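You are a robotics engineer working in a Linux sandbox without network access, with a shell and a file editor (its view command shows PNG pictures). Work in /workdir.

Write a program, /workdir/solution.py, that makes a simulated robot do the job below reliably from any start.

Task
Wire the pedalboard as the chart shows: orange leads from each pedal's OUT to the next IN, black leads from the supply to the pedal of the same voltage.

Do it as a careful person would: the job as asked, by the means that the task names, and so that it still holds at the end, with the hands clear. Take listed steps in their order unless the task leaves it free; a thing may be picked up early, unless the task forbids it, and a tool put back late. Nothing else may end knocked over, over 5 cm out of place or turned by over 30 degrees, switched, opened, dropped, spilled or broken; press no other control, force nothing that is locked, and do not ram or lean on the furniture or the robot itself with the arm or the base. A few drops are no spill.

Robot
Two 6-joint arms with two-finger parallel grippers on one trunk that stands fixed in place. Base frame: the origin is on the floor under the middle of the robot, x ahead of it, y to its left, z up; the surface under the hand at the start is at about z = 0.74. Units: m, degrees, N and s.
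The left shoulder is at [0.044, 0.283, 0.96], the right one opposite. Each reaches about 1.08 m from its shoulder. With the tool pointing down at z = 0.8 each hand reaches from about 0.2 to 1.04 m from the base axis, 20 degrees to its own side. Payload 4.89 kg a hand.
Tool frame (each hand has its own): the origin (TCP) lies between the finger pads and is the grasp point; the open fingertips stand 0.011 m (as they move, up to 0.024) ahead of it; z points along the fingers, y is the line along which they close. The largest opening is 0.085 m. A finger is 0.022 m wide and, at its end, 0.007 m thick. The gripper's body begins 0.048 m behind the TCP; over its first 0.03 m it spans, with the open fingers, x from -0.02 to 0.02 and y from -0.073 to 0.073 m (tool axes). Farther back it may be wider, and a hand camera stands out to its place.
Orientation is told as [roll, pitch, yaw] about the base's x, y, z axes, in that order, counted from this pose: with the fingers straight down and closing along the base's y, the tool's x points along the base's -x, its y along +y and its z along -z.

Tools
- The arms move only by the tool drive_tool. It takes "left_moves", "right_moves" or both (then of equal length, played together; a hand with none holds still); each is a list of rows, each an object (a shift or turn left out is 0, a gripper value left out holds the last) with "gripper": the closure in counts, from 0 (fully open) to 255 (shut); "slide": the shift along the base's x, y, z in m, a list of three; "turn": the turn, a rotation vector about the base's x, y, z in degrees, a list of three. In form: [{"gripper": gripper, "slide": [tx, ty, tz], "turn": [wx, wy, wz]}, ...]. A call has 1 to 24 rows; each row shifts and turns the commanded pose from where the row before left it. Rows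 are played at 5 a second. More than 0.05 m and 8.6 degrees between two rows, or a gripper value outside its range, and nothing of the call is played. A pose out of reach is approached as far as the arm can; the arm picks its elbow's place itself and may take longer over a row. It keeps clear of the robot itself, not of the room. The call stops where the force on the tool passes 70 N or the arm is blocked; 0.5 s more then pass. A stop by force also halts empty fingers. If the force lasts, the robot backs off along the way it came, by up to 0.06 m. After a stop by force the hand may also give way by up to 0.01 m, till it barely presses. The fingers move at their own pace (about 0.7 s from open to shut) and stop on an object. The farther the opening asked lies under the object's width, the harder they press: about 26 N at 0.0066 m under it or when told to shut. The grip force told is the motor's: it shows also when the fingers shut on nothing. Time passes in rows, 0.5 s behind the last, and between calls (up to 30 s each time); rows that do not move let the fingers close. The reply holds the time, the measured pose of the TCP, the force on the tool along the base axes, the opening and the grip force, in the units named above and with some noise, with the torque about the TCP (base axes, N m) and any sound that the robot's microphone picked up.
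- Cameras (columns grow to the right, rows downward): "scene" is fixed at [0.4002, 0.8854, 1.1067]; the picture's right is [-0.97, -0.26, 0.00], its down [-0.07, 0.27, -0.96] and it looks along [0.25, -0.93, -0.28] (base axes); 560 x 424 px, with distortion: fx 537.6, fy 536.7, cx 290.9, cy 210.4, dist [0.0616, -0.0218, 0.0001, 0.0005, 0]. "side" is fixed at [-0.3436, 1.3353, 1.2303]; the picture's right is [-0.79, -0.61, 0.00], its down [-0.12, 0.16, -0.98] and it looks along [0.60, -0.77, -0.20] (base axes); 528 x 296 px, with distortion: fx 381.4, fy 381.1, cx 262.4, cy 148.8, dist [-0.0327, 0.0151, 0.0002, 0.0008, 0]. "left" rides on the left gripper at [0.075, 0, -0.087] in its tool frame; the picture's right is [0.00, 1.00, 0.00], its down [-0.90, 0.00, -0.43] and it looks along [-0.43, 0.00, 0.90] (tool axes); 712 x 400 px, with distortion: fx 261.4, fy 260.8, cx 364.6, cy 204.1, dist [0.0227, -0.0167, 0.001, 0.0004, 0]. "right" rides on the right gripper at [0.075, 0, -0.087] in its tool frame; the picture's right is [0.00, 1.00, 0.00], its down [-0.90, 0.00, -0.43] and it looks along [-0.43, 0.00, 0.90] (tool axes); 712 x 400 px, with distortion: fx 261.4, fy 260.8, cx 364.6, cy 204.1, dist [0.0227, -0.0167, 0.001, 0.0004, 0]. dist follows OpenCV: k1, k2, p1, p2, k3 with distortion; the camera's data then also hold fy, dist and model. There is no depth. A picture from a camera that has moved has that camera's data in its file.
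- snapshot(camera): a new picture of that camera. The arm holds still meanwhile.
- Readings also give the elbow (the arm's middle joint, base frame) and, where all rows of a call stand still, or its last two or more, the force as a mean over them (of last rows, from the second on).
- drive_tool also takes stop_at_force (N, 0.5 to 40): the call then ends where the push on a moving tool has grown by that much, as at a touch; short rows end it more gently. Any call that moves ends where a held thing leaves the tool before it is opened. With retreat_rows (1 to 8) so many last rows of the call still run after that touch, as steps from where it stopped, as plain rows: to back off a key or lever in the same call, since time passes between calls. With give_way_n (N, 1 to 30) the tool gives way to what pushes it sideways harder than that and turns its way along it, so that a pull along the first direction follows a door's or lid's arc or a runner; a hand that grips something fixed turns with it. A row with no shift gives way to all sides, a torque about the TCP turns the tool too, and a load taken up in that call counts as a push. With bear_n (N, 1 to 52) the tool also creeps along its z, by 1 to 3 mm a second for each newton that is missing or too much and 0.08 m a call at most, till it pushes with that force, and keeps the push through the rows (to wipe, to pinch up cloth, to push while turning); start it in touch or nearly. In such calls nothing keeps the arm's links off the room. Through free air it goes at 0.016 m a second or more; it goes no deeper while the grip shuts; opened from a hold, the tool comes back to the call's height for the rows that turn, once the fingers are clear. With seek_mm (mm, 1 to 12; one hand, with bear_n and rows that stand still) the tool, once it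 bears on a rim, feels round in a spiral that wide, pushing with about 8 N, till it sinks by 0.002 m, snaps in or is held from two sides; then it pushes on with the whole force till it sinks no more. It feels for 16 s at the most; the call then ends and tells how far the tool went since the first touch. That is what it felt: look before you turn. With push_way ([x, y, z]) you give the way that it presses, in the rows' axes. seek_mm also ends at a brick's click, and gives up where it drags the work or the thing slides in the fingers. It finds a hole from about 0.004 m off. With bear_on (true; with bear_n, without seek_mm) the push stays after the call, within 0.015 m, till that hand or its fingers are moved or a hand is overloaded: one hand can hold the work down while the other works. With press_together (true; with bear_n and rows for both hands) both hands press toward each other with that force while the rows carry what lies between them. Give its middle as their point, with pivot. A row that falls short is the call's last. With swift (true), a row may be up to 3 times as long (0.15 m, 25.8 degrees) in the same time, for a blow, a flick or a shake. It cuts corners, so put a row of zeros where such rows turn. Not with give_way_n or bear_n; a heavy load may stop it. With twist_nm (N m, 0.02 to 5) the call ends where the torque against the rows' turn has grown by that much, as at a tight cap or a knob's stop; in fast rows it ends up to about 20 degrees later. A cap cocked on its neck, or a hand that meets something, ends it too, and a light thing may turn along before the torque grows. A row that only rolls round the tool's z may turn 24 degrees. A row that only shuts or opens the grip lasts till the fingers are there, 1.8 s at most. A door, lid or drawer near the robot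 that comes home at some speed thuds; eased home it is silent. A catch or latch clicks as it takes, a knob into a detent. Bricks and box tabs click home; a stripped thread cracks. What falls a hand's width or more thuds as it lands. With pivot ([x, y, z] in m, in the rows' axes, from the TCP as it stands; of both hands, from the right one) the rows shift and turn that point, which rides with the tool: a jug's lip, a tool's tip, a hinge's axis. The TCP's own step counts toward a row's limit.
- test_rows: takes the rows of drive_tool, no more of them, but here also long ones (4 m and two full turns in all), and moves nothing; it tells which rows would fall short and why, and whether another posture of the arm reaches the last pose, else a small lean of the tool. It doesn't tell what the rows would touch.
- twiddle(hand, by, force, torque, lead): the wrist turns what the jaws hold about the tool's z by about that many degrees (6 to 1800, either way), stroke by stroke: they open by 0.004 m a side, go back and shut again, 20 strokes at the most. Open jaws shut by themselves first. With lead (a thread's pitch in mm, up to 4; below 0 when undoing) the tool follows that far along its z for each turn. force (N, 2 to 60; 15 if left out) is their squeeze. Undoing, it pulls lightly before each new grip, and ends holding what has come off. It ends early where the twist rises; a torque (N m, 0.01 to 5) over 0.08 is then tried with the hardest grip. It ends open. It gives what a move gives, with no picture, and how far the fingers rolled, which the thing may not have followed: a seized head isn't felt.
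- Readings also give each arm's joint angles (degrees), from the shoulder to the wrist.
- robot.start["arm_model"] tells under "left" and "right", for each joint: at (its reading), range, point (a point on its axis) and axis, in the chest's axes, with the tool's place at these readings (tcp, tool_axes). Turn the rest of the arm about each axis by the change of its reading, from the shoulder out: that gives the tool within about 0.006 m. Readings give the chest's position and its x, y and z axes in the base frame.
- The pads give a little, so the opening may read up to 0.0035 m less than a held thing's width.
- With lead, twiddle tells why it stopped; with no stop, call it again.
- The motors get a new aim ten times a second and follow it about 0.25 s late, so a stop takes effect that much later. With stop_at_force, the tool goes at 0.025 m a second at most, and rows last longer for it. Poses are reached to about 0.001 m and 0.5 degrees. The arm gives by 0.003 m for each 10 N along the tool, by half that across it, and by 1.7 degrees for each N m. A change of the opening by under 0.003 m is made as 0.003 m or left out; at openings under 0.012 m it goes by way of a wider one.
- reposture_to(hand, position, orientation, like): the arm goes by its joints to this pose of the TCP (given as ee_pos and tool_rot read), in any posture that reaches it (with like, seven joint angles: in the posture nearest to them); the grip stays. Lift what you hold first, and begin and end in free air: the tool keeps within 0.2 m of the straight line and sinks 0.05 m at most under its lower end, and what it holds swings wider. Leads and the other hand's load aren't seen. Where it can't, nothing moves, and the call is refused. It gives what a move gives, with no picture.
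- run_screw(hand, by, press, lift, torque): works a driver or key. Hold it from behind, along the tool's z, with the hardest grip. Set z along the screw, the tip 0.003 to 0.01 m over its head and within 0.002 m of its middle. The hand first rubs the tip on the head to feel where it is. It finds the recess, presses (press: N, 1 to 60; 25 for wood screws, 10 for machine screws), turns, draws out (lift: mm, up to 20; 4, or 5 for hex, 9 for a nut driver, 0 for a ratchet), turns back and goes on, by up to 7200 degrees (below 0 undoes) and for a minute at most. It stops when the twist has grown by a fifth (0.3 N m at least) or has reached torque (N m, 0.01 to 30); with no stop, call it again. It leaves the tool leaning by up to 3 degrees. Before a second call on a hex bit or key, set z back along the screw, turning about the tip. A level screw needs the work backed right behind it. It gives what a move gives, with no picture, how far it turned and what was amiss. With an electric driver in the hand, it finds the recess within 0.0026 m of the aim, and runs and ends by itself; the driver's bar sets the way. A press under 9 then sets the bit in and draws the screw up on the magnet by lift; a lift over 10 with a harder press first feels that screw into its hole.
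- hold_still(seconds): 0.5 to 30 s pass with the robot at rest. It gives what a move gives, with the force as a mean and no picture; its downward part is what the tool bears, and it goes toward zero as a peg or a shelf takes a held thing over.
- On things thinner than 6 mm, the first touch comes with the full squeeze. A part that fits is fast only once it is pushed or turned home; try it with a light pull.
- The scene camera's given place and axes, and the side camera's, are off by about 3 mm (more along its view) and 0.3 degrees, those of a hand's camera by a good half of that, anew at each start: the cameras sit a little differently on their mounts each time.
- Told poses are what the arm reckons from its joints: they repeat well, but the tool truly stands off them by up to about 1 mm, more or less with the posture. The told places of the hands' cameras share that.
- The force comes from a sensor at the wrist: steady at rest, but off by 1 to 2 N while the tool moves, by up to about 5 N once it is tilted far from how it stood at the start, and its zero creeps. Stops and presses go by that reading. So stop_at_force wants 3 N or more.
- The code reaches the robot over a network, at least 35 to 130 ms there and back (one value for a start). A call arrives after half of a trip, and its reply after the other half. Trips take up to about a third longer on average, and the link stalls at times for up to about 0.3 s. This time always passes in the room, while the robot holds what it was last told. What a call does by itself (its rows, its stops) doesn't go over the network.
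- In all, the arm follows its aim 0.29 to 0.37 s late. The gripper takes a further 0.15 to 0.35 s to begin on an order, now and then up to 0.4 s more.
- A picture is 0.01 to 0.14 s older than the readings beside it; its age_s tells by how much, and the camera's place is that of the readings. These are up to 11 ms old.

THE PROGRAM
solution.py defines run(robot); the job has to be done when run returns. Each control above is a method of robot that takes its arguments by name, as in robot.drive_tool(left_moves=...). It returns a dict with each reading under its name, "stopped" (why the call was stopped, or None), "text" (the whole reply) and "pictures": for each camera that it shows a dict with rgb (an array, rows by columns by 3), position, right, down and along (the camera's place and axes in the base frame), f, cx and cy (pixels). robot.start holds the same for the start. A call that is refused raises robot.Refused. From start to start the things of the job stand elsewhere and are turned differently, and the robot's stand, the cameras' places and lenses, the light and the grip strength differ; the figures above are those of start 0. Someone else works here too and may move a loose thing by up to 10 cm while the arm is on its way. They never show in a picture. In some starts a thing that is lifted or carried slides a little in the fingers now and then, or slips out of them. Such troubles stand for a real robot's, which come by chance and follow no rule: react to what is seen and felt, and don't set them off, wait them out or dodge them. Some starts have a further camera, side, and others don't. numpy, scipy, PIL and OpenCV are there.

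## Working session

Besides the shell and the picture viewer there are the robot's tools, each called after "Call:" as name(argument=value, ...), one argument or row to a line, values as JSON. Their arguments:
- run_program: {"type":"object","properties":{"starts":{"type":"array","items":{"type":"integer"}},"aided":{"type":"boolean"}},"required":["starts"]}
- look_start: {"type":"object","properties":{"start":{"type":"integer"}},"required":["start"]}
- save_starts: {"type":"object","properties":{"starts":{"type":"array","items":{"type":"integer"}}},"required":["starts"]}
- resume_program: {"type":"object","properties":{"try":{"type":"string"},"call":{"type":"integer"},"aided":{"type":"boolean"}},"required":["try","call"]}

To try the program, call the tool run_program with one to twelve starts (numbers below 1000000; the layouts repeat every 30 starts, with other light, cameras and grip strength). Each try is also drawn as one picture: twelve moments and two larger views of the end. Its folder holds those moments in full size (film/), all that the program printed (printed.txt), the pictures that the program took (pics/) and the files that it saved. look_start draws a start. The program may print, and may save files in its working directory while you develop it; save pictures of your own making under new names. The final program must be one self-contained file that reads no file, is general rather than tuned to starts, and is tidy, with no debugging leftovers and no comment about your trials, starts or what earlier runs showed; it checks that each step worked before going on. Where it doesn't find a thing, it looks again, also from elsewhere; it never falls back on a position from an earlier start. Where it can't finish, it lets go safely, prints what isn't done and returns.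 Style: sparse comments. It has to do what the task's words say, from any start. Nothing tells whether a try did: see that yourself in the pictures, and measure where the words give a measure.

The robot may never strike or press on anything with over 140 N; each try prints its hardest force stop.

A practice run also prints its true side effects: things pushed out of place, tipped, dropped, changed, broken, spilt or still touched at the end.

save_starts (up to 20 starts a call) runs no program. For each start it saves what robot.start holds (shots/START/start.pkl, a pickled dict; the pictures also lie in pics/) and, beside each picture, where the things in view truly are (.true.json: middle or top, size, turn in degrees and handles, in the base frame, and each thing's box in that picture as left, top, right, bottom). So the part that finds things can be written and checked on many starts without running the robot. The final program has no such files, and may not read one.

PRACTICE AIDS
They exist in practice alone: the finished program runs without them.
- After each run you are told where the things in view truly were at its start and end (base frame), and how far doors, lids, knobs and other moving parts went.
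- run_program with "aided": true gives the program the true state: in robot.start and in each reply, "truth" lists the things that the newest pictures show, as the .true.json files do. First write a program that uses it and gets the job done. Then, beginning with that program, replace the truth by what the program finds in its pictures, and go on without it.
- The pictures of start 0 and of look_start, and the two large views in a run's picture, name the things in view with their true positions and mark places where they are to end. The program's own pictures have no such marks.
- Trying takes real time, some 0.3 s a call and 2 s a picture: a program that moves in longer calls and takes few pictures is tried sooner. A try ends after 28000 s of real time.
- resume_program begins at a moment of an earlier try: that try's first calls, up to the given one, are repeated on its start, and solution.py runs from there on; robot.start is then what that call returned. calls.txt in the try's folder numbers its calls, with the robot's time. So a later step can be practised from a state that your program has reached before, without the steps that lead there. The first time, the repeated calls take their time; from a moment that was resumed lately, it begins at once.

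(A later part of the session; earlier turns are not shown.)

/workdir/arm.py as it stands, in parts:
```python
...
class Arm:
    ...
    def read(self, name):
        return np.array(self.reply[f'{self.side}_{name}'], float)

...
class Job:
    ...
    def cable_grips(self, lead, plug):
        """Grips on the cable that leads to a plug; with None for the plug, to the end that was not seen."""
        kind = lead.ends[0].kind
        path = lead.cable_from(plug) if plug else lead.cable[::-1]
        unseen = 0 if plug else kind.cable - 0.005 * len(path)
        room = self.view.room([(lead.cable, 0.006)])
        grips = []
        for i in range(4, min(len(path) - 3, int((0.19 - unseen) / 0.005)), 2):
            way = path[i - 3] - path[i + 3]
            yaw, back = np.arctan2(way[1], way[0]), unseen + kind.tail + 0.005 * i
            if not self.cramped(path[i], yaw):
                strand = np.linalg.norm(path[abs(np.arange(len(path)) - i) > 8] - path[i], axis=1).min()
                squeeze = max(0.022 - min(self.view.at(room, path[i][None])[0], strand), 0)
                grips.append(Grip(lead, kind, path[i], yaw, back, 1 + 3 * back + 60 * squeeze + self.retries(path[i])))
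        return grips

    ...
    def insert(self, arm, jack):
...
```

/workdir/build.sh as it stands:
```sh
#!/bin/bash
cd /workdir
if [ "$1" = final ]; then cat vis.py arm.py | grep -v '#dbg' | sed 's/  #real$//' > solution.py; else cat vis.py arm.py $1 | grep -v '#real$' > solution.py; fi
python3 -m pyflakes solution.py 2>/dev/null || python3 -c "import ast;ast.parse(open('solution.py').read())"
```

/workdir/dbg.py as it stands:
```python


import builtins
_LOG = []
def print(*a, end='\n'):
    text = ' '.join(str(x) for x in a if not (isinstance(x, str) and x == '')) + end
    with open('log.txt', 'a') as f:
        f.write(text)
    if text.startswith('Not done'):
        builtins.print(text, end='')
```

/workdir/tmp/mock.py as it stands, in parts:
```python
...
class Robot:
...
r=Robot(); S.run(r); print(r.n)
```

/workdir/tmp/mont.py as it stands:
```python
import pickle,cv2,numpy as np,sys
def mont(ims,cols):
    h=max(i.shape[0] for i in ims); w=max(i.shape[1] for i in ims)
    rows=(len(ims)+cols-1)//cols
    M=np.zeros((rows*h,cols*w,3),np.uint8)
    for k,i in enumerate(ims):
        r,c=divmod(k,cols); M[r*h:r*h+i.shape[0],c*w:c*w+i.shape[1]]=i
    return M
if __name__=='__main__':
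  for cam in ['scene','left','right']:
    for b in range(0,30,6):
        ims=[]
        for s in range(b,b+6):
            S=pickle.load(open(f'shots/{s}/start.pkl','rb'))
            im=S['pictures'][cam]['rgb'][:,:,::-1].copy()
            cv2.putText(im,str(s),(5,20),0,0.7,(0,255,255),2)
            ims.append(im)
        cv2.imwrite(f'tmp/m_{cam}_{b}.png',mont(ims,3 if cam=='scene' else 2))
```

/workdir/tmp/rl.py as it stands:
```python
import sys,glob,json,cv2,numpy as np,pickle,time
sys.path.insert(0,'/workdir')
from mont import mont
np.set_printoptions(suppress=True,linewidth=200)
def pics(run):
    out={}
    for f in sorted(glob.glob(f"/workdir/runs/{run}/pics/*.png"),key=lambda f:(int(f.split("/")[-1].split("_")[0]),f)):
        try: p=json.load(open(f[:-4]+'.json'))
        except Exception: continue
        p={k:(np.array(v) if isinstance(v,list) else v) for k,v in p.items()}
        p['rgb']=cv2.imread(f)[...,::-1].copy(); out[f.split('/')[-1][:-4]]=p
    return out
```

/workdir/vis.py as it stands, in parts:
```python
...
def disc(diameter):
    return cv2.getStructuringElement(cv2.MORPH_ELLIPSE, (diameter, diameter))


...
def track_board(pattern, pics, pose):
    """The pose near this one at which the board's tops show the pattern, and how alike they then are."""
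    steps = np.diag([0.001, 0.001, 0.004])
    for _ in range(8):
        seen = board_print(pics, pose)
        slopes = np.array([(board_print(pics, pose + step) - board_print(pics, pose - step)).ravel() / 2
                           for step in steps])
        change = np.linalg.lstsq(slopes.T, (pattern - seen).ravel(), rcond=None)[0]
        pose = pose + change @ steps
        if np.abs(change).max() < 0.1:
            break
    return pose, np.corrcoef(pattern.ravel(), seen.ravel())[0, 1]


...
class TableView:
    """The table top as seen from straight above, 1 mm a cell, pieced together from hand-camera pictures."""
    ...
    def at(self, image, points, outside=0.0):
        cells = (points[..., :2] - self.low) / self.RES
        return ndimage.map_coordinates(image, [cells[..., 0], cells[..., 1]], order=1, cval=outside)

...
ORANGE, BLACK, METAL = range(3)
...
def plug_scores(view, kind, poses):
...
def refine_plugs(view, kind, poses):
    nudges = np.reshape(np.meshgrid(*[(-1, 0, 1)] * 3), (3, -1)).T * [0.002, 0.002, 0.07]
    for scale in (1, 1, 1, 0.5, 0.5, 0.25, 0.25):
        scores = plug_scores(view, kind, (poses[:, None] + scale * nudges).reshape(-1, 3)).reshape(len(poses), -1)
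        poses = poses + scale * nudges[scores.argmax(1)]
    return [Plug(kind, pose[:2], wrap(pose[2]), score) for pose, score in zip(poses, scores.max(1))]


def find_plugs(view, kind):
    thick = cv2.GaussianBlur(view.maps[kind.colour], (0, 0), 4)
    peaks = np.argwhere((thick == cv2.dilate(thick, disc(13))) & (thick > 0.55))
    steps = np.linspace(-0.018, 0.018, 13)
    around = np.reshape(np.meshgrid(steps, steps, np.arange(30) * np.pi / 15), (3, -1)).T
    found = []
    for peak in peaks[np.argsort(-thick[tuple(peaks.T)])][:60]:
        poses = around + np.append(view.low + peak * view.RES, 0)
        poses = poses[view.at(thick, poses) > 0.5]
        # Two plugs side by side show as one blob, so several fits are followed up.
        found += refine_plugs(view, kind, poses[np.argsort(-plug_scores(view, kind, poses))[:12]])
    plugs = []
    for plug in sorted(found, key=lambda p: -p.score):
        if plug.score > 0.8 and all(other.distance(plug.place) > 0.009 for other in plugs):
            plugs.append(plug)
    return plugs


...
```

Call:
run_program(
  starts=[1021,1022,1027,1000,1013,1014,1019,1008,1011,1018,1020,1005],
)

```text
start 1021: the program crashed; ended at 909 s after 427 calls; force stops 0; side effects: none; picture: runs/040_start1021/film.png
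truly, at the start (base frame, m): patch lead middle [0.685, 0.163, 0.744]; patch plug middle [0.682, 0.226, 0.747], turned 52.0 degrees; patch plug middle [0.715, 0.252, 0.747], turned 43.0 degrees; patch lead middle [0.566, -0.146, 0.743]; patch plug middle [0.554, -0.027, 0.747], turned 3.0 degrees; patch plug middle [0.596, -0.031, 0.747], turned 139.0 degrees; patch lead middle [0.572, -0.389, 0.743]; patch plug middle [0.554, -0.272, 0.747], turned 6.0 degrees; patch plug middle [0.596, -0.273, 0.747], turned 142.0 degrees; power lead middle [0.438, 0.113, 0.743]; power plug middle [0.39, 0.211, 0.746], turned 42.0 degrees; power plug middle [0.431, 0.222, 0.746], turned 21.0 degrees; power lead middle [0.531, -0.249, 0.743]; power plug middle [0.454, -0.172, 0.746], turned 51.0 degrees; power plug middle [0.488, -0.149, 0.746], turned 40.0 degrees; power lead middle [0.478, -0.42, 0.743]
truly, at the end (base frame, m): patch lead middle [0.581, 0.07, 0.761]; patch plug middle [0.638, 0.033, 0.776], turned 86.0 degrees; patch plug middle [0.637, -0.011, 0.776], turned 85.0 degrees; patch lead middle [0.524, -0.144, 0.76]; patch plug middle [0.636, -0.073, 0.776], turned -83.0 degrees; patch plug middle [0.632, -0.222, 0.776], turned 88.0 degrees; patch lead middle [0.515, -0.308, 0.758]; patch plug middle [0.63, -0.284, 0.776], turned -91.0 degrees; patch plug middle [0.628, -0.353, 0.776], turned 88.0 degrees; power lead middle [0.344, 0.124, 0.743]; power plug middle [0.384, 0.222, 0.746], turned -18.0 degrees; power plug middle [0.319, 0.226, 0.746], turned 15.0 degrees; power lead middle [0.372, -0.187, 0.743]; power plug middle [0.266, -0.134, 0.746], turned 61.0 degrees; power plug middle [0.316, -0.104, 0.746], turned 49.0 degrees; power lead middle [0.473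, -0.215, 0.753]
Traceback (most recent call last):
  File "solution.py", line 1162, in run
    job.wire_up()
    ~~~~~~~~~~~^^
  File "solution.py", line 1146, in wire_up
    self.finish_wire(kind, *((right, left) if right in self.filled else (left, right)))
    ~~~~~~~~~~~~~~~~^^^^^^^^^^^^^^^^^^^^^^^^^^^^^^^^^^^^^^^^^^^^^^^^^^^^^^^^^^^^^^^^^^^
  File "solution.py", line 1116, in finish_wire
    self.plug_in(self.best_grip(lead, [plug]), second, first)
    ~~~~~~~~~~~~^^^^^^^^^^^^^^^^^^^^^^^^^^^^^^^^^^^^^^^^^^^^^
  File "solution.py", line 1034, in plug_in
    arm = self.pick(grip, goal)
  File "solution.py", line 840, in pick
    plug = next((plug for plug in find_plugs(view, kind) if np.linalg.norm(plug.place - grip.place) < 0.015
                                  ~~~~~~~~~~^^^^^^^^^^^^
  File "solution.py", line 348, in find_plugs
    found += refine_plugs(view, kind, poses[np.argsort(-plug_scores(view, kind, poses))[:12]])
             ~~~~~~~~~~~~^^^^^^^^^^^^^^^^^^^^^^^^^^^^^^^^^^^^^^^^^^^^^^^^^^^^^^^^^^^^^^^^^^^^^
  File "solution.py", line 333, in refine_plugs
    scores = plug_scores(view, kind, (poses[:, None] + scale * nudges).reshape(-1, 3)).reshape(len(poses), -1)
ValueError: cannot reshape array of size 0 into shape (0,newaxis)

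start 1022: the program ran to its end; ended at 1116 s after 532 calls; force stops 0; side effects: none; picture: runs/040_start1022/film.png
truly, at the start (base frame, m): patch lead middle [0.572, 0.066, 0.743]; patch plug middle [0.541, 0.156, 0.747], turned 27.0 degrees; patch plug middle [0.582, 0.166, 0.747], turned 178.0 degrees; patch lead middle [0.541, -0.105, 0.745]; patch plug middle [0.547, 0.016, 0.747], turned 139.0 degrees; patch plug middle [0.588, 0.002, 0.747], turned 123.0 degrees; patch lead middle [0.581, -0.364, 0.743]; patch plug middle [0.552, -0.249, 0.747], turned 13.0 degrees; patch plug middle [0.594, -0.246, 0.747], turned 146.0 degrees; power lead middle [0.463, 0.191, 0.743]; power plug middle [0.489, 0.297, 0.746], turned 2.0 degrees; power plug middle [0.527, 0.279, 0.746], turned -19.0 degrees; power lead middle [0.513, -0.136, 0.742]; power plug middle [0.438, -0.057, 0.746], turned -154.0 degrees; power plug middle [0.473, -0.035, 0.746], turned -174.0 degrees; power lead middle [0.465, -0.331, 0.743]
truly, at the end (base frame, m): patch lead middle [0.55, 0.112, 0.758]; patch plug middle [0.644, 0.117, 0.776], turned -87.0 degrees; patch plug middle [0.642, 0.073, 0.776], turned 80.0 degrees; patch lead middle [0.526, -0.059, 0.759]; patch plug middle [0.639, 0.011, 0.776], turned 77.0 degrees; patch plug middle [0.633, -0.139, 0.776], turned 86.0 degrees; patch lead middle [0.514, -0.232, 0.76]; patch plug middle [0.63, -0.201, 0.776], turned -92.0 degrees; patch plug middle [0.627, -0.27, 0.776], turned -87.0 degrees; power lead middle [0.558, 0.049, 0.773]; power plug middle [0.63, -0.033, 0.776], turned -105.0 degrees; power plug middle [0.638, 0.148, 0.776], turned -101.0 degrees; power lead middle [0.529, -0.025, 0.761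]; power plug middle [0.633, 0.042, 0.776], turned -92.0 degrees; power plug middle [0.628, -0.095, 0.776], turned 82.0 degrees; power lead middle [0.524, -0.115, 0.759]

start 1027: the program ran to its end; ended at 1306 s after 638 calls; force stops 0; side effects: none; picture: runs/040_start1027/film.png
truly, at the start (base frame, m): patch lead middle [0.679, 0.249, 0.743]; patch plug middle [0.648, 0.364, 0.747], turned 6.0 degrees; patch plug middle [0.69, 0.368, 0.747], turned 170.0 degrees; patch lead middle [0.553, -0.001, 0.744]; patch plug middle [0.545, 0.118, 0.747], turned 179.0 degrees; patch plug middle [0.586, 0.114, 0.747], turned 173.0 degrees; patch lead middle [0.55, -0.265, 0.743]; patch plug middle [0.548, -0.147, 0.747], turned -1.0 degrees; patch plug middle [0.589, -0.153, 0.747], turned 137.0 degrees; power lead middle [0.489, 0.171, 0.743]; power plug middle [0.421, 0.256, 0.746], turned 48.0 degrees; power plug middle [0.458, 0.275, 0.746], turned 84.0 degrees; power lead middle [0.507, 0.042, 0.743]; power plug middle [0.423, 0.111, 0.746], turned 42.0 degrees; power plug middle [0.456, 0.138, 0.746], turned -155.0 degrees; power lead middle [0.445, -0.196, 0.743]
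truly, at the end (base frame, m): patch lead middle [0.527, 0.173, 0.76]; patch plug middle [0.632, 0.177, 0.776], turned 90.0 degrees; patch plug middle [0.632, 0.133, 0.776], turned -89.0 degrees; patch lead middle [0.522, -0.002, 0.759]; patch plug middle [0.632, 0.071, 0.776], turned 88.0 degrees; patch plug middle [0.631, -0.078, 0.776], turned 88.0 degrees; patch lead middle [0.515, -0.174, 0.76]; patch plug middle [0.631, -0.141, 0.776], turned 85.0 degrees; patch plug middle [0.63, -0.21, 0.776], turned 88.0 degrees; power lead middle [0.528, 0.118, 0.763]; power plug middle [0.625, 0.208, 0.776], turned -92.0 degrees; power plug middle [0.624, 0.028, 0.776], turned 94.0 degrees; power lead middle [0.523, 0.029, 0.76]; power plug middle [0.625, 0.102, 0.776], turned -88.0 degrees; power plug middle [0.624, -0.034, 0.776], turned -92.0 degrees; power lead middle [0.52, -0.057, 0.759]

start 1000: the program ran to its end; ended at 1290 s after 636 calls; force stops 0; side effects: none; picture: runs/040_start1000/film.png
truly, at the start (base frame, m): patch lead middle [0.62, 0.267, 0.743]; patch plug middle [0.582, 0.38, 0.747], turned 170.0 degrees; patch plug middle [0.624, 0.386, 0.747], turned 12.0 degrees; patch lead middle [0.588, 0.007, 0.743]; patch plug middle [0.545, 0.118, 0.747], turned 19.0 degrees; patch plug middle [0.587, 0.126, 0.747], turned 154.0 degrees; patch lead middle [0.545, -0.304, 0.743]; patch plug middle [0.542, -0.185, 0.747], turned -1.0 degrees; patch plug middle [0.584, -0.192, 0.747], turned 138.0 degrees; power lead middle [0.415, 0.248, 0.743]; power plug middle [0.443, 0.353, 0.746], turned 0.0 degrees; power plug middle [0.48, 0.335, 0.746], turned -20.0 degrees; power lead middle [0.486, -0.014, 0.743]; power plug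 middle [0.412, 0.065, 0.746], turned 58.0 degrees; power plug middle [0.447, 0.087, 0.746], turned 38.0 degrees; power lead middle [0.448, -0.301, 0.743]
truly, at the end (base frame, m): patch lead middle [0.54, 0.122, 0.766]; patch plug middle [0.641, 0.183, 0.776], turned -93.0 degrees; patch plug middle [0.639, 0.138, 0.776], turned 87.0 degrees; patch lead middle [0.533, 0.008, 0.76]; patch plug middle [0.629, -0.073, 0.776], turned 87.0 degrees; patch plug middle [0.636, 0.077, 0.776], turned -92.0 degrees; patch lead middle [0.51, -0.163, 0.76]; patch plug middle [0.627, -0.135, 0.776], turned 76.0 degrees; patch plug middle [0.624, -0.204, 0.776], turned 86.0 degrees; power lead middle [0.54, 0.12, 0.769]; power plug middle [0.627, 0.033, 0.776], turned -82.0 degrees; power plug middle [0.635, 0.214, 0.776], turned 83.0 degrees; power lead middle [0.526, 0.045, 0.764]; power plug middle [0.63, 0.108, 0.776], turned -95.0 degrees; power plug middle [0.624, -0.029, 0.776], turned 84.0 degrees; power lead middle [0.52, -0.049, 0.759]

start 1013: the program ran to its end; ended at 1232 s after 584 calls; force stops 0; side effects: none; picture: runs/040_start1013/film.png
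truly, at the start (base frame, m): patch lead middle [0.617, 0.171, 0.743]; patch plug middle [0.632, 0.278, 0.747], turned 4.0 degrees; patch plug middle [0.674, 0.276, 0.747], turned 16.0 degrees; patch lead middle [0.604, -0.156, 0.743]; patch plug middle [0.56, -0.046, 0.747], turned -175.0 degrees; patch plug middle [0.602, -0.037, 0.747], turned -170.0 degrees; patch lead middle [0.566, -0.369, 0.743]; patch plug middle [0.546, -0.252, 0.747], turned 8.0 degrees; patch plug middle [0.588, -0.252, 0.747], turned 143.0 degrees; power lead middle [0.458, 0.053, 0.743]; power plug middle [0.463, 0.162, 0.746], turned 13.0 degrees; power plug middle [0.504, 0.152, 0.746], turned -8.0 degrees; power lead middle [0.46, -0.207, 0.742]; power plug middle [0.447, -0.099, 0.746], turned 126.0 degrees; power plug middle [0.48, -0.124, 0.746], turned -33.0 degrees; power lead middle [0.428, -0.288, 0.743]
truly, at the end (base frame, m): patch lead middle [0.53, 0.109, 0.759]; patch plug middle [0.637, 0.101, 0.776], turned 87.0 degrees; patch plug middle [0.637, 0.057, 0.776], turned -83.0 degrees; patch lead middle [0.528, -0.092, 0.761]; patch plug middle [0.636, -0.005, 0.776], turned -90.0 degrees; patch plug middle [0.635, -0.155, 0.776], turned -90.0 degrees; patch lead middle [0.529, -0.216, 0.768]; patch plug middle [0.634, -0.217, 0.776], turned -90.0 degrees; patch plug middle [0.634, -0.286, 0.776], turned -90.0 degrees; power lead middle [0.533, 0.038, 0.764]; power plug middle [0.63, 0.132, 0.776], turned -92.0 degrees; power plug middle [0.629, -0.049, 0.776], turned -166.0 degrees; power lead middle [0.544, -0.08, 0.771]; power plug middle [0.629, 0.026, 0.776], turned 91.0 degrees; power plug middle [0.628, -0.111, 0.776], turned 94.0 degrees; power lead middle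 [0.533, -0.159, 0.772]

start 1014: the program ran to its end; ended at 1199 s after 592 calls; force stops 0; side effects: none; picture: runs/040_start1014/film.png
truly, at the start (base frame, m): patch lead middle [0.59, 0.272, 0.743]; patch plug middle [0.624, 0.381, 0.747], turned -16.0 degrees; patch plug middle [0.664, 0.367, 0.747], turned -14.0 degrees; patch lead middle [0.569, -0.065, 0.743]; patch plug middle [0.549, 0.039, 0.747], turned -3.0 degrees; patch plug middle [0.591, 0.033, 0.747], turned 14.0 degrees; patch lead middle [0.584, -0.243, 0.743]; patch plug middle [0.547, -0.13, 0.747], turned 112.0 degrees; patch plug middle [0.589, -0.124, 0.747], turned 61.0 degrees; power lead middle [0.54, 0.34, 0.743]; power plug middle [0.509, 0.444, 0.746], turned 26.0 degrees; power plug middle [0.551, 0.448, 0.746], turned 23.0 degrees; power lead middle [0.388, -0.059, 0.743]; power plug middle [0.425, 0.043, 0.746], turned -5.0 degrees; power plug middle [0.461, 0.021, 0.746], turned -25.0 degrees; power lead middle [0.477, -0.317, 0.743]
truly, at the end (base frame, m): patch lead middle [0.518, 0.209, 0.759]; patch plug middle [0.63, 0.216, 0.776], turned -87.0 degrees; patch plug middle [0.63, 0.172, 0.776], turned 81.0 degrees; patch lead middle [0.53, 0.025, 0.757]; patch plug middle [0.63, 0.11, 0.776], turned -84.0 degrees; patch plug middle [0.63, -0.04, 0.776], turned -77.0 degrees; patch lead middle [0.515, -0.135, 0.76]; patch plug middle [0.63, -0.102, 0.776], turned -83.0 degrees; patch plug middle [0.629, -0.171, 0.776], turned 89.0 degrees; power lead middle [0.581, 0.193, 0.772]; power plug middle [0.623, 0.066, 0.776], turned 91.0 degrees; power plug middle [0.623, 0.247, 0.776], turned 93.0 degrees; power lead middle [0.522, 0.07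, 0.759]; power plug middle [0.623, 0.141, 0.776], turned -92.0 degrees; power plug middle [0.623, 0.004, 0.776], turned -102.0 degrees; power lead middle [0.538, -0.013, 0.757]

start 1019: the program ran to its end; ended at 1216 s after 591 calls; force stops 0; side effects: none; picture: runs/040_start1019/film.png
truly, at the start (base frame, m): patch lead middle [0.665, 0.211, 0.743]; patch plug middle [0.601, 0.311, 0.747], turned 44.0 degrees; patch plug middle [0.64, 0.327, 0.747], turned 174.0 degrees; patch lead middle [0.579, -0.11, 0.743]; patch plug middle [0.554, 0.006, 0.747], turned 10.0 degrees; patch plug middle [0.596, 0.008, 0.747], turned 144.0 degrees; patch lead middle [0.571, -0.348, 0.743]; patch plug middle [0.539, -0.234, 0.747], turned 13.0 degrees; patch plug middle [0.581, -0.23, 0.747], turned 147.0 degrees; power lead middle [0.475, 0.168, 0.743]; power plug middle [0.429, 0.266, 0.746], turned 40.0 degrees; power plug middle [0.469, 0.276, 0.746], turned 20.0 degrees; power lead middle [0.468, -0.215, 0.743]; power plug middle [0.43, -0.113, 0.746], turned 19.0 degrees; power plug middle [0.471, -0.106, 0.746], turned 148.0 degrees; power lead middle [0.452, -0.333, 0.743]
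truly, at the end (base frame, m): patch lead middle [0.548, 0.118, 0.762]; patch plug middle [0.652, 0.113, 0.776], turned 89.0 degrees; patch plug middle [0.651, 0.069, 0.776], turned -90.0 degrees; patch lead middle [0.538, -0.066, 0.759]; patch plug middle [0.65, 0.006, 0.776], turned 80.0 degrees; patch plug middle [0.647, -0.143, 0.776], turned 86.0 degrees; patch lead middle [0.53, -0.237, 0.759]; patch plug middle [0.645, -0.205, 0.776], turned -68.0 degrees; patch plug middle [0.644, -0.274, 0.776], turned 87.0 degrees; power lead middle [0.568, 0.036, 0.774]; power plug middle [0.641, -0.037, 0.776], turned -95.0 degrees; power plug middle [0.644, 0.144, 0.776], turned 94.0 degrees; power lead middle [0.54, -0.031, 0.761]; power plug middle [0.643, 0.038, 0.776], turned -90.0 degrees; power plug middle [0.64, -0.099, 0.776], turned 92.0 degrees; power lead middle [0.537, -0.12, 0.758]

start 1008: the program ran to its end; ended at 1183 s after 573 calls; force stops 0; side effects: none; picture: runs/040_start1008/film.png
truly, at the start (base frame, m): patch lead middle [0.683, 0.091, 0.752]; patch plug middle [0.66, 0.154, 0.747], turned 176.0 degrees; patch plug middle [0.702, 0.155, 0.747], turned 4.0 degrees; patch lead middle [0.658, -0.155, 0.743]; patch plug middle [0.643, -0.037, 0.747], turned 75.0 degrees; patch plug middle [0.685, -0.039, 0.747], turned 134.0 degrees; patch lead middle [0.662, -0.388, 0.743]; patch plug middle [0.652, -0.27, 0.747], turned 3.0 degrees; patch plug middle [0.694, -0.274, 0.747], turned 138.0 degrees; power lead middle [0.508, 0.103, 0.743]; power plug middle [0.518, 0.212, 0.746], turned 10.0 degrees; power plug middle [0.558, 0.2, 0.746], turned -11.0 degrees; power lead middle [0.621, -0.049, 0.742]; power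 plug middle [0.633, 0.044, 0.746], turned 156.0 degrees; power plug middle [0.674, 0.048, 0.746], turned 135.0 degrees; power lead middle [0.444, -0.243, 0.743]
truly, at the end (base frame, m): patch lead middle [0.672, 0.108, 0.781]; patch plug middle [0.734, 0.131, 0.776], turned -87.0 degrees; patch plug middle [0.734, 0.087, 0.776], turned 89.0 degrees; patch lead middle [0.626, -0.047, 0.759]; patch plug middle [0.735, 0.025, 0.776], turned 89.0 degrees; patch plug middle [0.736, -0.125, 0.776], turned 88.0 degrees; patch lead middle [0.622, -0.221, 0.76]; patch plug middle [0.737, -0.187, 0.776], turned 89.0 degrees; patch plug middle [0.737, -0.256, 0.776], turned 89.0 degrees; power lead middle [0.661, 0.051, 0.769]; power plug middle [0.728, -0.019, 0.776], turned -102.0 degrees; power plug middle [0.727, 0.162, 0.776], turned 90.0 degrees; power lead middle [0.631, -0.03, 0.761]; power plug middle [0.727, 0.056, 0.776], turned 91.0 degrees; power plug middle [0.728, -0.081, 0.776], turned 134.0 degrees; power lead middle [0.636, -0.108, 0.76]

start 1011: the program ran to its end; ended at 1133 s after 558 calls; force stops 0; side effects: none; picture: runs/040_start1011/film.png
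truly, at the start (base frame, m): patch lead middle [0.724, 0.201, 0.743]; patch plug middle [0.701, 0.318, 0.747], turned 9.0 degrees; patch plug middle [0.744, 0.319, 0.747], turned 147.0 degrees; patch lead middle [0.755, -0.121, 0.743]; patch plug middle [0.708, -0.011, 0.747], turned -177.0 degrees; patch plug middle [0.749, -0.002, 0.747], turned -170.0 degrees; patch lead middle [0.699, -0.404, 0.743]; patch plug middle [0.705, -0.286, 0.747], turned -5.0 degrees; patch plug middle [0.746, -0.295, 0.747], turned 133.0 degrees; power lead middle [0.591, 0.125, 0.743]; power plug middle [0.576, 0.232, 0.746], turned 24.0 degrees; power plug middle [0.618, 0.23, 0.746], turned 3.0 degrees; power lead middle [0.631, -0.098, 0.743]; power plug middle [0.615, 0.009, 0.746], turned 24.0 degrees; power plug middle [0.657, 0.007, 0.746], turned 3.0 degrees; power lead middle [0.59, -0.324, 0.743]
truly, at the end (base frame, m): patch lead middle [0.666, 0.088, 0.759]; patch plug middle [0.781, 0.112, 0.776], turned -88.0 degrees; patch plug middle [0.781, 0.068, 0.776], turned 7.0 degrees; patch lead middle [0.676, -0.087, 0.765]; patch plug middle [0.782, 0.006, 0.776], turned -89.0 degrees; patch plug middle [0.783, -0.144, 0.776], turned 89.0 degrees; patch lead middle [0.668, -0.24, 0.76]; patch plug middle [0.783, -0.206, 0.776], turned -85.0 degrees; patch plug middle [0.784, -0.275, 0.776], turned 89.0 degrees; power lead middle [0.698, 0.035, 0.774]; power plug middle [0.775, -0.038, 0.776], turned -98.0 degrees; power plug middle [0.773, 0.143, 0.776], turned -85.0 degrees; power lead middle [0.674, -0.036, 0.76]; power plug middle [0.774, 0.037, 0.776], turned -91.0 degrees; power plug middle [0.775, -0.1, 0.776], turned 84.0 degrees; power lead middle [0.672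, -0.125, 0.759]

start 1018: the program crashed; ended at 1069 s after 514 calls; force stops 0; side effects: none; picture: runs/040_start1018/film.png
truly, at the start (base frame, m): patch lead middle [0.768, 0.297, 0.743]; patch plug middle [0.743, 0.408, 0.747], turned 16.0 degrees; patch plug middle [0.784, 0.416, 0.747], turned 28.0 degrees; patch lead middle [0.724, -0.017, 0.743]; patch plug middle [0.709, 0.101, 0.747], turned 5.0 degrees; patch plug middle [0.751, 0.099, 0.747], turned 141.0 degrees; patch lead middle [0.754, -0.324, 0.743]; patch plug middle [0.717, -0.211, 0.747], turned 16.0 degrees; patch plug middle [0.759, -0.205, 0.747], turned 154.0 degrees; power lead middle [0.598, 0.234, 0.742]; power plug middle [0.51, 0.302, 0.746], turned -171.0 degrees; power plug middle [0.545, 0.326, 0.746], turned 37.0 degrees; power lead middle [0.637, 0.046, 0.743]; power plug middle [0.625, 0.154, 0.746], turned 9.0 degrees; power plug middle [0.667, 0.151, 0.746], turned 44.0 degrees; power lead middle [0.644, -0.206, 0.743]
truly, at the end (base frame, m): patch lead middle [0.676, 0.21, 0.759]; patch plug middle [0.789, 0.218, 0.776], turned -87.0 degrees; patch plug middle [0.789, 0.174, 0.776], turned 86.0 degrees; patch lead middle [0.682, 0.036, 0.759]; patch plug middle [0.791, 0.112, 0.776], turned 88.0 degrees; patch plug middle [0.793, -0.038, 0.776], turned 90.0 degrees; patch lead middle [0.68, -0.14, 0.76]; patch plug middle [0.794, -0.1, 0.776], turned -88.0 degrees; patch plug middle [0.795, -0.169, 0.776], turned 86.0 degrees; power lead middle [0.544, 0.235, 0.745]; power plug middle [0.512, 0.292, 0.746], turned 28.0 degrees; power plug middle [0.46, 0.322, 0.746], turned 26.0 degrees; power lead middle [0.611, 0.038, 0.752]; power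 plug middle [0.471, 0.153, 0.746], turned 46.0 degrees; power plug middle [0.785, 0.005, 0.776], turned -92.0 degrees; power lead middle [0.692, 0.0, 0.765]
Traceback (most recent call last):
  File "solution.py", line 1162, in run
    job.wire_up()
    ~~~~~~~~~~~^^
  File "solution.py", line 1146, in wire_up
    self.finish_wire(kind, *((right, left) if right in self.filled else (left, right)))
    ~~~~~~~~~~~~~~~~^^^^^^^^^^^^^^^^^^^^^^^^^^^^^^^^^^^^^^^^^^^^^^^^^^^^^^^^^^^^^^^^^^^
  File "solution.py", line 1116, in finish_wire
    self.plug_in(self.best_grip(lead, [plug]), second, first)
    ~~~~~~~~~~~~^^^^^^^^^^^^^^^^^^^^^^^^^^^^^^^^^^^^^^^^^^^^^
  File "solution.py", line 1034, in plug_in
    arm = self.pick(grip, goal)
  File "solution.py", line 840, in pick
    plug = next((plug for plug in find_plugs(view, kind) if np.linalg.norm(plug.place - grip.place) < 0.015
                                  ~~~~~~~~~~^^^^^^^^^^^^
  File "solution.py", line 348, in find_plugs
    found += refine_plugs(view, kind, poses[np.argsort(-plug_scores(view, kind, poses))[:12]])
             ~~~~~~~~~~~~^^^^^^^^^^^^^^^^^^^^^^^^^^^^^^^^^^^^^^^^^^^^^^^^^^^^^^^^^^^^^^^^^^^^^
  File "solution.py", line 333, in refine_plugs
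    scores = plug_scores(view, kind, (poses[:, None] + scale * nudges).reshape(-1, 3)).reshape(len(poses), -1)
ValueError: cannot reshape array of size 0 into shape (0,newaxis)

start 1020: the program ran to its end; ended at 1269 s after 594 calls; force stops 0; side effects: none; picture: runs/040_start1020/film.png
truly, at the start (base frame, m): patch lead middle [0.714, 0.265, 0.743]; patch plug middle [0.716, 0.38, 0.747], turned 1.0 degrees; patch plug middle [0.758, 0.378, 0.747], turned 4.0 degrees; patch lead middle [0.679, -0.027, 0.748]; patch plug middle [0.665, 0.09, 0.747], turned -170.0 degrees; patch plug middle [0.712, 0.08, 0.748], turned 173.0 degrees; patch lead middle [0.666, -0.303, 0.743]; patch plug middle [0.654, -0.185, 0.747], turned 3.0 degrees; patch plug middle [0.696, -0.188, 0.747], turned 142.0 degrees; power lead middle [0.48, 0.108, 0.743]; power plug middle [0.524, 0.207, 0.746], turned -9.0 degrees; power plug middle [0.559, 0.183, 0.746], turned -30.0 degrees; power lead middle [0.62, -0.055, 0.743]; power plug middle [0.55, 0.029, 0.746], turned 40.0 degrees; power plug middle [0.587, 0.048, 0.746], turned -162.0 degrees; power lead middle [0.444, -0.201, 0.743]
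truly, at the end (base frame, m): patch lead middle [0.626, 0.21, 0.759]; patch plug middle [0.739, 0.212, 0.776], turned -89.0 degrees; patch plug middle [0.737, 0.168, 0.776], turned 72.0 degrees; patch lead middle [0.622, 0.037, 0.761]; patch plug middle [0.728, -0.043, 0.776], turned -95.0 degrees; patch plug middle [0.734, 0.106, 0.776], turned -93.0 degrees; patch lead middle [0.609, -0.134, 0.76]; patch plug middle [0.725, -0.106, 0.776], turned 85.0 degrees; patch plug middle [0.722, -0.174, 0.776], turned 85.0 degrees; power lead middle [0.632, 0.154, 0.764]; power plug middle [0.733, 0.244, 0.776], turned -95.0 degrees; power plug middle [0.725, 0.063, 0.776], turned 98.0 degrees; power lead middle [0.624, 0.07, 0.76]; power plug middle [0.728, 0.137, 0.776], turned -93.0 degrees; power plug middle [0.722, 0.001, 0.776], turned -82.0 degrees; power lead middle [0.617, -0.019, 0.76]

start 1005: the program ran to its end; ended at 1117 s after 531 calls; force stops 0; side effects: none; picture: runs/040_start1005/film.png
truly, at the start (base frame, m): patch lead middle [0.639, 0.25, 0.743]; patch plug middle [0.665, 0.365, 0.747], turned -17.0 degrees; patch plug middle [0.704, 0.351, 0.747], turned -6.0 degrees; patch lead middle [0.636, -0.056, 0.743]; patch plug middle [0.609, 0.06, 0.747], turned 11.0 degrees; patch plug middle [0.651, 0.062, 0.747], turned 147.0 degrees; patch lead middle [0.64, -0.347, 0.745]; patch plug middle [0.605, -0.233, 0.747], turned -172.0 degrees; patch plug middle [0.646, -0.228, 0.747], turned -173.0 degrees; power lead middle [0.423, 0.189, 0.743]; power plug middle [0.409, 0.297, 0.746], turned 23.0 degrees; power plug middle [0.45, 0.295, 0.746], turned 2.0 degrees; power lead middle [0.454, -0.071, 0.743]; power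 plug middle [0.474, 0.035, 0.746], turned 5.0 degrees; power plug middle [0.513, 0.02, 0.746], turned -16.0 degrees; power lead middle [0.573, -0.322, 0.743]
truly, at the end (base frame, m): patch lead middle [0.563, 0.157, 0.759]; patch plug middle [0.677, 0.186, 0.776], turned -87.0 degrees; patch plug middle [0.678, 0.142, 0.776], turned -87.0 degrees; patch lead middle [0.574, 0.002, 0.759]; patch plug middle [0.681, 0.08, 0.776], turned -83.0 degrees; patch plug middle [0.686, -0.069, 0.776], turned 91.0 degrees; patch lead middle [0.575, -0.169, 0.76]; patch plug middle [0.688, -0.131, 0.776], turned 90.0 degrees; patch plug middle [0.691, -0.2, 0.776], turned 91.0 degrees; power lead middle [0.601, 0.128, 0.769]; power plug middle [0.668, 0.217, 0.776], turned 94.0 degrees; power plug middle [0.675, 0.036, 0.776], turned -97.0 degrees; power lead middle [0.574, 0.037, 0.76]; power plug middle [0.672, 0.111, 0.776], turned -93.0 degrees; power plug middle [0.677, -0.026, 0.776], turned -57.0 degrees; power lead middle [0.593, -0.044, 0.757]
```

```bash
cd /workdir; for s in 1021 1018; do tail -4 runs/040_start$s/log.txt | cut -c1-200; echo; ls runs/040_start$s/pics | tail -4; done; cat tmp/mock.py | head -60; cat base.py | head -40
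```

```text
second -0.206 r@-24,15,-53 c0.0 grip -1.0,0.0,-0.3 hole [[-0.4, -0.8]] in 19:-2 28:9 max 12 F [-4.1  0.6 -1.7] at [ 1.3 -0.4]
park l@-14,26,165 c1.2 cable0.05 w2.0 -> [-2. 32.]
first -0.106 [-2. 31.] l@-17,30,175 c0.0 grip -0.7,0.2,0.6 hole [[0.4, -2.0]] in 2:-1 8:6 max 10 F [-4.2  1.3 -0.9] at [-0.   0.3]
second 0.000

477_right.json
477_right.png
480_left.json
480_left.png
second 0.000 r@-22,23,2 c1.1 cable0.04 z2 w2.0 -> [-8. 28.]
second 0.000 l@-6,25,39 c0.3 grip 2.6,0.6,-2.9 hole [] in -1:1 8:8 max 11 F [-3.7  0.6 -0.5] at [ 0.9 -0. ]
first -0.031 [13. 33.] l@12,29,82 c0.0 grip 3.8,0.2,0.3 hole [] in 3:-0 9:7 max 11 F [-3.1  0.1 -0.5] at [ 0.9 -0.4]
second 0.106

567_right.json
567_right.png
570_left.json
570_left.png
import sys,pickle,random
sys.path.insert(0,'/workdir/tmp')
from rl import *
from scipy.spatial.transform import Rotation as R
import solution as S
run=sys.argv[1]; P=pics(run)
start=pickle.load(open(f'/workdir/shots/{int(run.split("start")[1])%30}/start.pkl','rb'))
keys=[k for k in P if not k.startswith('000') and ('left' in k or 'right' in k)]
class Robot:
    class Refused(Exception): pass
    def __init__(s):
        s.start=start; s.p={a:np.array(start[a+'_ee_pos']) for a in('left','right')}; s.r={a:R.identity() for a in s.p}; s.w={a:0.085 for a in s.p}; s.t=0; s.n=0
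    def reply(s):
        d={'stopped':None,'text':'heard: snap' if random.random()<0.3 else ''}
        for a in s.p:
            d.update({a+'_ee_pos':s.p[a].tolist(),a+'_tool_rot':s.r[a].as_euler('xyz',degrees=True).tolist(),a+'_ft_force':[0,0,0],a+'_grip_width':s.w[a]})
        return d
    def drive_tool(s,left_moves=None,right_moves=None,**k):
        s.n+=1
        for a,rows in (('left',left_moves),('right',right_moves)):
            assert rows is None or 1<=len(rows)<=24
            for r in rows or []:
                sl=np.array(r.get('slide',[0,0,0])); tu=np.array(r.get('turn',[0,0,0]))
                assert np.linalg.norm(sl)<=0.05 and np.linalg.norm(tu)<=8.6,(sl,tu)
                s.p[a]=s.p[a]+sl; s.r[a]=R.from_rotvec(tu,degrees=True)*s.r[a]
                if 'gripper' in r: s.w[a]=0.013 if r['gripper']==255 else 0.022
        return s.reply()
    def snapshot(s,camera):
        pos=s.p[camera]+s.r[camera].apply([-0.075,0,0.087])
        s.t+=float(sys.argv[2])
        k=min((k for k in keys if camera in k),key=lambda k:np.linalg.norm(P[k]['position']-pos)+0.0002*abs(keys.index(k)-s.t))
        if np.linalg.norm(P[k]['position']-pos)>0.03 and pos[2]<1.0:
            k=min((k for k in keys if camera in k and P[k]['position'][2]>1.1),key=lambda k:np.linalg.norm(P[k]['position']-pos)+0.002*abs(keys.index(k)-s.t))
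        return {'pictures':{camera:P[k]}}
random.seed(1)
r=Robot(); S.run(r); print(r.n)
import numpy as np, cv2, pickle
from scipy.spatial.transform import Rotation as Rot
R0 = np.diag([-1., 1., -1.])
def rpy(r, p, y): return Rot.from_euler('xyz', [r, p, y], degrees=True).as_matrix() @ R0
class Bot:
    def __init__(s, robot):
        s.r = robot; s.st = robot.start; s.n = 0
    def pos(s, h): return np.array(s.st[h + '_ee_pos'], float)
    def rot(s, h): return rpy(*s.st[h + '_tool_rot'])
    def rows(s, h, p, R=None, step=0.048, turn=8.4, p0=None, Rs=None):
        d = np.array(p, float) - (s.pos(h) if p0 is None else p0)
        w = np.zeros(3) if R is None else Rot.from_matrix(R @ (s.rot(h) if Rs is None else Rs).T).as_rotvec(degrees=True)
        n = int(max(1, np.ceil(np.linalg.norm(d) / step), np.ceil(np.linalg.norm(w) / turn)))
        return [{'slide': (d / n).tolist(), 'turn': (w / n).tolist()} for _ in range(n)]
    def drive(s, h, rows, **kw):
        for i in range(0, len(rows), 24):
            s.st = s.r.drive_tool(**{h + '_moves': rows[i:i + 24]}, **kw)
            if s.st['stopped']: break
        return s.st
    def go(s, h, p, R=None, grip=None, step=0.048, **kw):
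        rows = s.rows(h, p, R, step)
        if grip is not None: rows[0]['gripper'] = grip
        return s.drive(h, rows, **kw)
    def snap(s, c, name=None):
        r = s.r.snapshot(camera=c); p = r['pictures'][c]
        s.n += 1
        pickle.dump(r, open(f'snap_{s.n:03d}_{name or c}.pkl', 'wb'))
        return p
```

```bash
cd /workdir && cat tmp/odd.sh; tmp/odd.sh 040 330; cat tmp/rg2.py | head -50
```

```text
#!/bin/bash
for d in runs/$1_start*; do echo "== $d $(grep -c . $d/log.txt) $(head -1 $d/log.txt | cut -c1-26)"; grep -nE "SETBACK|BLOCKED|board|UNSEAT|pinch|taut|cable0|flip| z[-0-9]|blind|Not done|shift" $d/log.txt | sed -E 's/ F \[[^]]*\] at \[[^]]*\]$//; s/hole //g; s/\[\[/[/g; s/\]\]/]/g; s/grip/|/g; s/ +/ /g' | cut -c1-${2:-330}; done
== runs/040_start1000 27 [ 6.349e-01 -1.000e-04 -4.
9:shift l@10,9,102 c0.0
10:spread l@37,6,100 c0.0 pinch [19. 1.] F1board [ 2.2 1.1 -3.2] 0.99
20:second 0.075 l@11,9,58 c0.3 z2 | -0.0,-0.2,0.0 [-0.0, -1.2] in 13:-3 30:13 max 16
23:second -0.206 r@-26,20,-93 c0.0 | 0.9,0.2,1.1 [-0.0, 0.4] in 11:1 34:17 max 21 F [-8.1 0.9 -1.2] at [-1.2 -0.6]board [ 1.4 -0.4 1.6] 0.99
== runs/040_start1005 22 [0.6875 0.0056 0.0367] [0.
8:spread l@35,1,71 c0.0 pinch [25. 1.] F1
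== runs/040_start1008 24 [ 0.74   -0.0489  0.0022] 
11:second 0.181 l@16,9,44 c2.3 cable0.06 z3 w3.6 -> [21. 15.]
19:second -0.206 r@-26,20,-90 c0.0 | -0.1,0.6,2.6 [0.4, -0.8] in 1:-0 1:4 3:2 4:2 5:2 31:10 max 21 F [-3.2 -0.2 -1.8] at [-0.6 0.4]board [ 0.9 -0.2 1. ] 0.99
23:first -0.031 [ 2. 30.] r@5,30,138 c0.3 z2 | 1.3,0.2,1.1 [] in 4:-1 10:6 max 10
== runs/040_start1011 22 [ 0.7859 -0.0684  0.0044] 
17:second -0.206 r@-27,24,-92 c0.0 | -2.0,0.4,-2.3 [0.4, -0.4] BLOCKED 0:1 0:4 1:5 2:6 2:7 5:2 8:4 10:7 12:11 F [-11. -1. -0.] at [ 0.9 -2.3] | -1.6,0.2,0.6 [0.4, -0.0] in 10:-5 33:9 max 18
== runs/040_start1013 25 [ 0.6394 -0.0802 -0.0127] 
9:spread l@35,1,89 c0.0 pinch [26. 2.] F2
18:first -0.106 [-11. 33.] r@-10,29,105 c0.3 z2 SETBACK the plug slipped out of the fingers SETBACK the plug slipped out of the fingers
21:blind first r@-11,34,101 c0.7 | 2.6,0.0,-0.3 [0.8, -0.8] in 2:-2 9:8 max 11
== runs/040_start1014 25 [ 6.337e-01  3.360e-02 -3.
11:spread l@34,1,70 c0.0 pinch [26. 2.] F1
18:spread r@-22,7,83 c1.1 cable0.05 w3.2
19:first -0.137 [-22. 14.] r@-14,11,-6 c0.0 | -1.1,0.4,0.9 [-0.0, 0.4] in 19:-2 31:12 max 17 F [-7.3 0.9 -0.6] at [-0.1 -0.6]board [0.3 0. 1. ] 0.99
== runs/040_start1018 24 [0.7969 0.035  0.0198] [0.
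7:spread l@36,5,103 c0.0 pinch [19. 2.] F1
17:first -0.106 [-14. 33.] r@ c0.3 [ 2.3 -5.2 10.6] 0.0035 SETBACK the fingers could not close
20:blind first r@-26,33,101 c0.0 | 3.6,0.0,0.0 [-0.0, -0.8] in 6:-5 8:6 max 6
21:second 0.000 SETBACK the lead is no longer there
22:second 0.000 r@-22,23,2 c1.1 cable0.04 z2 w2.0 -> [-8. 28.]
== runs/040_start1019 24 [ 0.6286 -0.0722  0.0111] 
9:spread l@37,2,114 c0.0 pinch [28. -7.] F0board [ 16.1 6.6 -16.4] 0.99
18:second -0.206 r@-22,25,-89 c0.3 | 4.0,0.6,-2.3 [-0.0, -1.2] BLOCKED 13:-2 15:7 19:7 19:14 22:13 25:14 28:13 31:12 34:14 37:7 38:18 F [-18. -3. 2.] at [-2.7 -2.5] SETBACK the board gave way -> [-24. 13.]board [ 8.2 -3.3 8.2] 0.99
21:park r@-16,35,86 c1.1 cable0.04 w2.6 -> [-11. 27.]
== runs/040_start1020 25 [ 0.7354  0.0315 -0.0427] 
9:spread l@34,3,88 c0.0 pinch [22. 2.] F1
== runs/040_start1021 19 [ 0.6373 -0.1479 -0.0265] 
8:spread crossed l@37,-4,129 c0.0 pinch [28. -1.] F1
18:park l@-14,26,165 c1.2 cable0.05 w2.0 -> [-2. 32.]
== runs/040_start1022 22 [ 0.6399 -0.0638 -0.0392] 
12:spread r@0,10,64 c1.2 cable0.06 w3.1
== runs/040_start1027 27 [ 0.6276 -0.0049  0.0123] 
9:shift l@11,8,78 c0.0
10:spread l@36,-3,96 c0.0 pinch [28. -8.] F2board [ 7. 2.8 -6.2] 0.98
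21:second -0.206 r@-26,17,-77 c0.0 | -0.6,0.0,0.0 [-0.0, -0.4] in 18:-2 33:13 max 16 F [-4.8 0. -3.5] at [-0.8 -0.6]board [ 2. -0.8 1.7] 0.99
import sys
sys.path.insert(0,'/workdir/tmp')
from rl import *
from vis import *
def mounts(P):
    m={}
    for side in ('left','right'):
        ks=[k for k in P if side in k and not k.startswith('000') and abs(P[k]['position'][2]-0.74-0.087-0.16)<0.005]
        m[side]=mount_error(np.nanmean([finger_marks(P[k]) for k in ks[-2:]],0))
    return m
if __name__=='__main__':
  run=sys.argv[1]; P=pics(run); M=mounts(P); print(M)
  ks=[k for k in P if not k.startswith('000') and abs(P[k]['position'][2]-0.74-0.087-0.076)<0.005]
  ims=[]
  for k in ks[6:]:
    p=dict(P[k]); side=k.split('_')[1]
    r=p['right']; 
    down=np.array([0,0,-1.]); fwd=p['along']*[1,1,0]; fwd/=np.linalg.norm(fwd)
    tcp=p['position']+0.075*fwd+0.087*down
    p['position']=p['position']+M[side]@np.array([p['right'],p['down'],p['along']])
    out=[]
    for gap in (0.0012,0.0035):
        drop=0.0243+gap-0.006
        s,d,t=read_grip(p,tcp,fwd,down,POWER,drop); out.append((round(s*1e3,1),round(d*1e3,1),round(np.degrees(t),1)))
    print(k,np.array(out).tolist())
    a,b=np.meshgrid(np.arange(0.045,-0.04,-0.0002),np.arange(0.018,-0.018,-0.0002),indexing='ij')
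    im=rectify(p,tcp+0.0195*down+a[...,None]*fwd+b[...,None]*r)
    im=(255*(np.clip(im,0,255)/255)**0.6).astype('u1')[...,::-1].copy(); cv2.putText(im,k,(5,18),0,0.6,(0,255,255),2); ims.append(im)
  cv2.imwrite('/workdir/tmp/a.png',mont(ims,10))
```

```bash
cd /workdir && cat tmp/rl.py; cat > tmp/crash.py <<'EOF'
import sys
sys.path.insert(0,'/workdir/tmp'); sys.path.insert(0,'/workdir')
from rl import *
from vis import *
for run,k in (('040_start1021','480_left'),('040_start1018','570_left')):
    P=pics(run); p=P[k]
    fwd=p['along']*[1,1,0]; fwd/=np.linalg.norm(fwd)
    place=(p['position']+0.075*fwd-0.02*fwd)[:2]
    n=0
    for dx in np.linspace(-0.004,0.004,9):
      for dy in np.linspace(-0.004,0.004,9):
        c=place+[dx,dy]
        view=TableView([p],c-0.1,c+0.1)
        thick = cv2.GaussianBlur(view.maps[BLACK], (0, 0), 4)
        peaks = np.argwhere((thick == cv2.dilate(thick, disc(13))) & (thick > 0.55))
        steps = np.linspace(-0.018, 0.018, 13)
        around = np.reshape(np.meshgrid(steps, steps, np.arange(30) * np.pi / 15), (3, -1)).T
        for peak in peaks:
            poses = around + np.append(view.low + peak * view.RES, 0)
            if not (view.at(thick, poses) > 0.5).any():
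                n+=1
                if n<4: print(run,'empty at peak',peak,'of',thick.shape,thick[tuple(peak)])
    print(run,n)
EOF
python3 tmp/crash.py
```

```text
import sys,glob,json,cv2,numpy as np,pickle,time
sys.path.insert(0,'/workdir')
from mont import mont
np.set_printoptions(suppress=True,linewidth=200)
def pics(run):
    out={}
    for f in sorted(glob.glob(f"/workdir/runs/{run}/pics/*.png"),key=lambda f:(int(f.split("/")[-1].split("_")[0]),f)):
        try: p=json.load(open(f[:-4]+'.json'))
        except Exception: continue
        p={k:(np.array(v) if isinstance(v,list) else v) for k,v in p.items()}
        p['rgb']=cv2.imread(f)[...,::-1].copy(); out[f.split('/')[-1][:-4]]=p
    return out
040_start1021 empty at peak [200  61] of (201, 200) 0.5568756
040_start1021 empty at peak [200  60] of (201, 200) 0.5568756
040_start1021 empty at peak [200  59] of (201, 200) 0.5568756
040_start1021 18
040_start1018 0
```

```bash
cd /workdir && cp vis.py tmp/vis_v7.py && python3 - <<'EOF'
s=open('vis.py').read()
old='''        # Two plugs side by side show as one blob, so several fits are followed up.
        found += refine_plugs(view, kind, poses[np.argsort(-plug_scores(view, kind, poses))[:12]])
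'''
new='''        if len(poses):
            # Two plugs side by side show as one blob, so several fits are followed up.
            found += refine_plugs(view, kind, poses[np.argsort(-plug_scores(view, kind, poses))[:12]])
'''
assert old in s; s=s.replace(old,new)
old="    return pose, np.corrcoef(pattern.ravel(), seen.ravel())[0, 1]"
assert old in s; s=s.replace(old,"    return pose, np.nan_to_num(np.corrcoef(pattern.ravel(), seen.ravel())[0, 1])")
open('vis.py','w').write(s)
s=open('arm.py').read()
old="path[i], axis=1).min()\n"
assert s.count(old)==1; s=s.replace(old,"path[i], axis=1).min(initial=1)\n")
open('arm.py','w').write(s)
EOF
./build.sh dbg.py; nproc; free -g | head -2
sed -e 's/^random.seed(1)/random.seed(int(sys.argv[3])); np.random.seed(int(sys.argv[3]))/' tmp/mock.py > tmp/mock2.py
python3 - <<'EOF'
s=open('/workdir/tmp/mock2.py').read()
s=s.replace("import solution as S","import solution as S\nS.print=lambda *a,**k:None")
s=s.replace("d={'stopped':None,'text':'heard: snap' if random.random()<0.3 else ''}","d={'stopped':'force' if random.random()<0.01 else None,'text':'heard: snap' if random.random()<0.3 else ''}")
s=s.replace("r=Robot(); S.run(r); print(r.n)","r=Robot(); S.run(r); print(run,'ok',r.n)")
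open('/workdir/tmp/mock2.py','w').write(s)
EOF
time (timeout 500 python3 tmp/mock2.py 040_start1018 1.0 1)
```

```text
2
               total        used        free      shared  buff/cache   available
Mem:               3           0           3           0           0           3
040_start1018 ok 596
real	2m32.025s
user	2m24.400s
sys	0m6.702s
```

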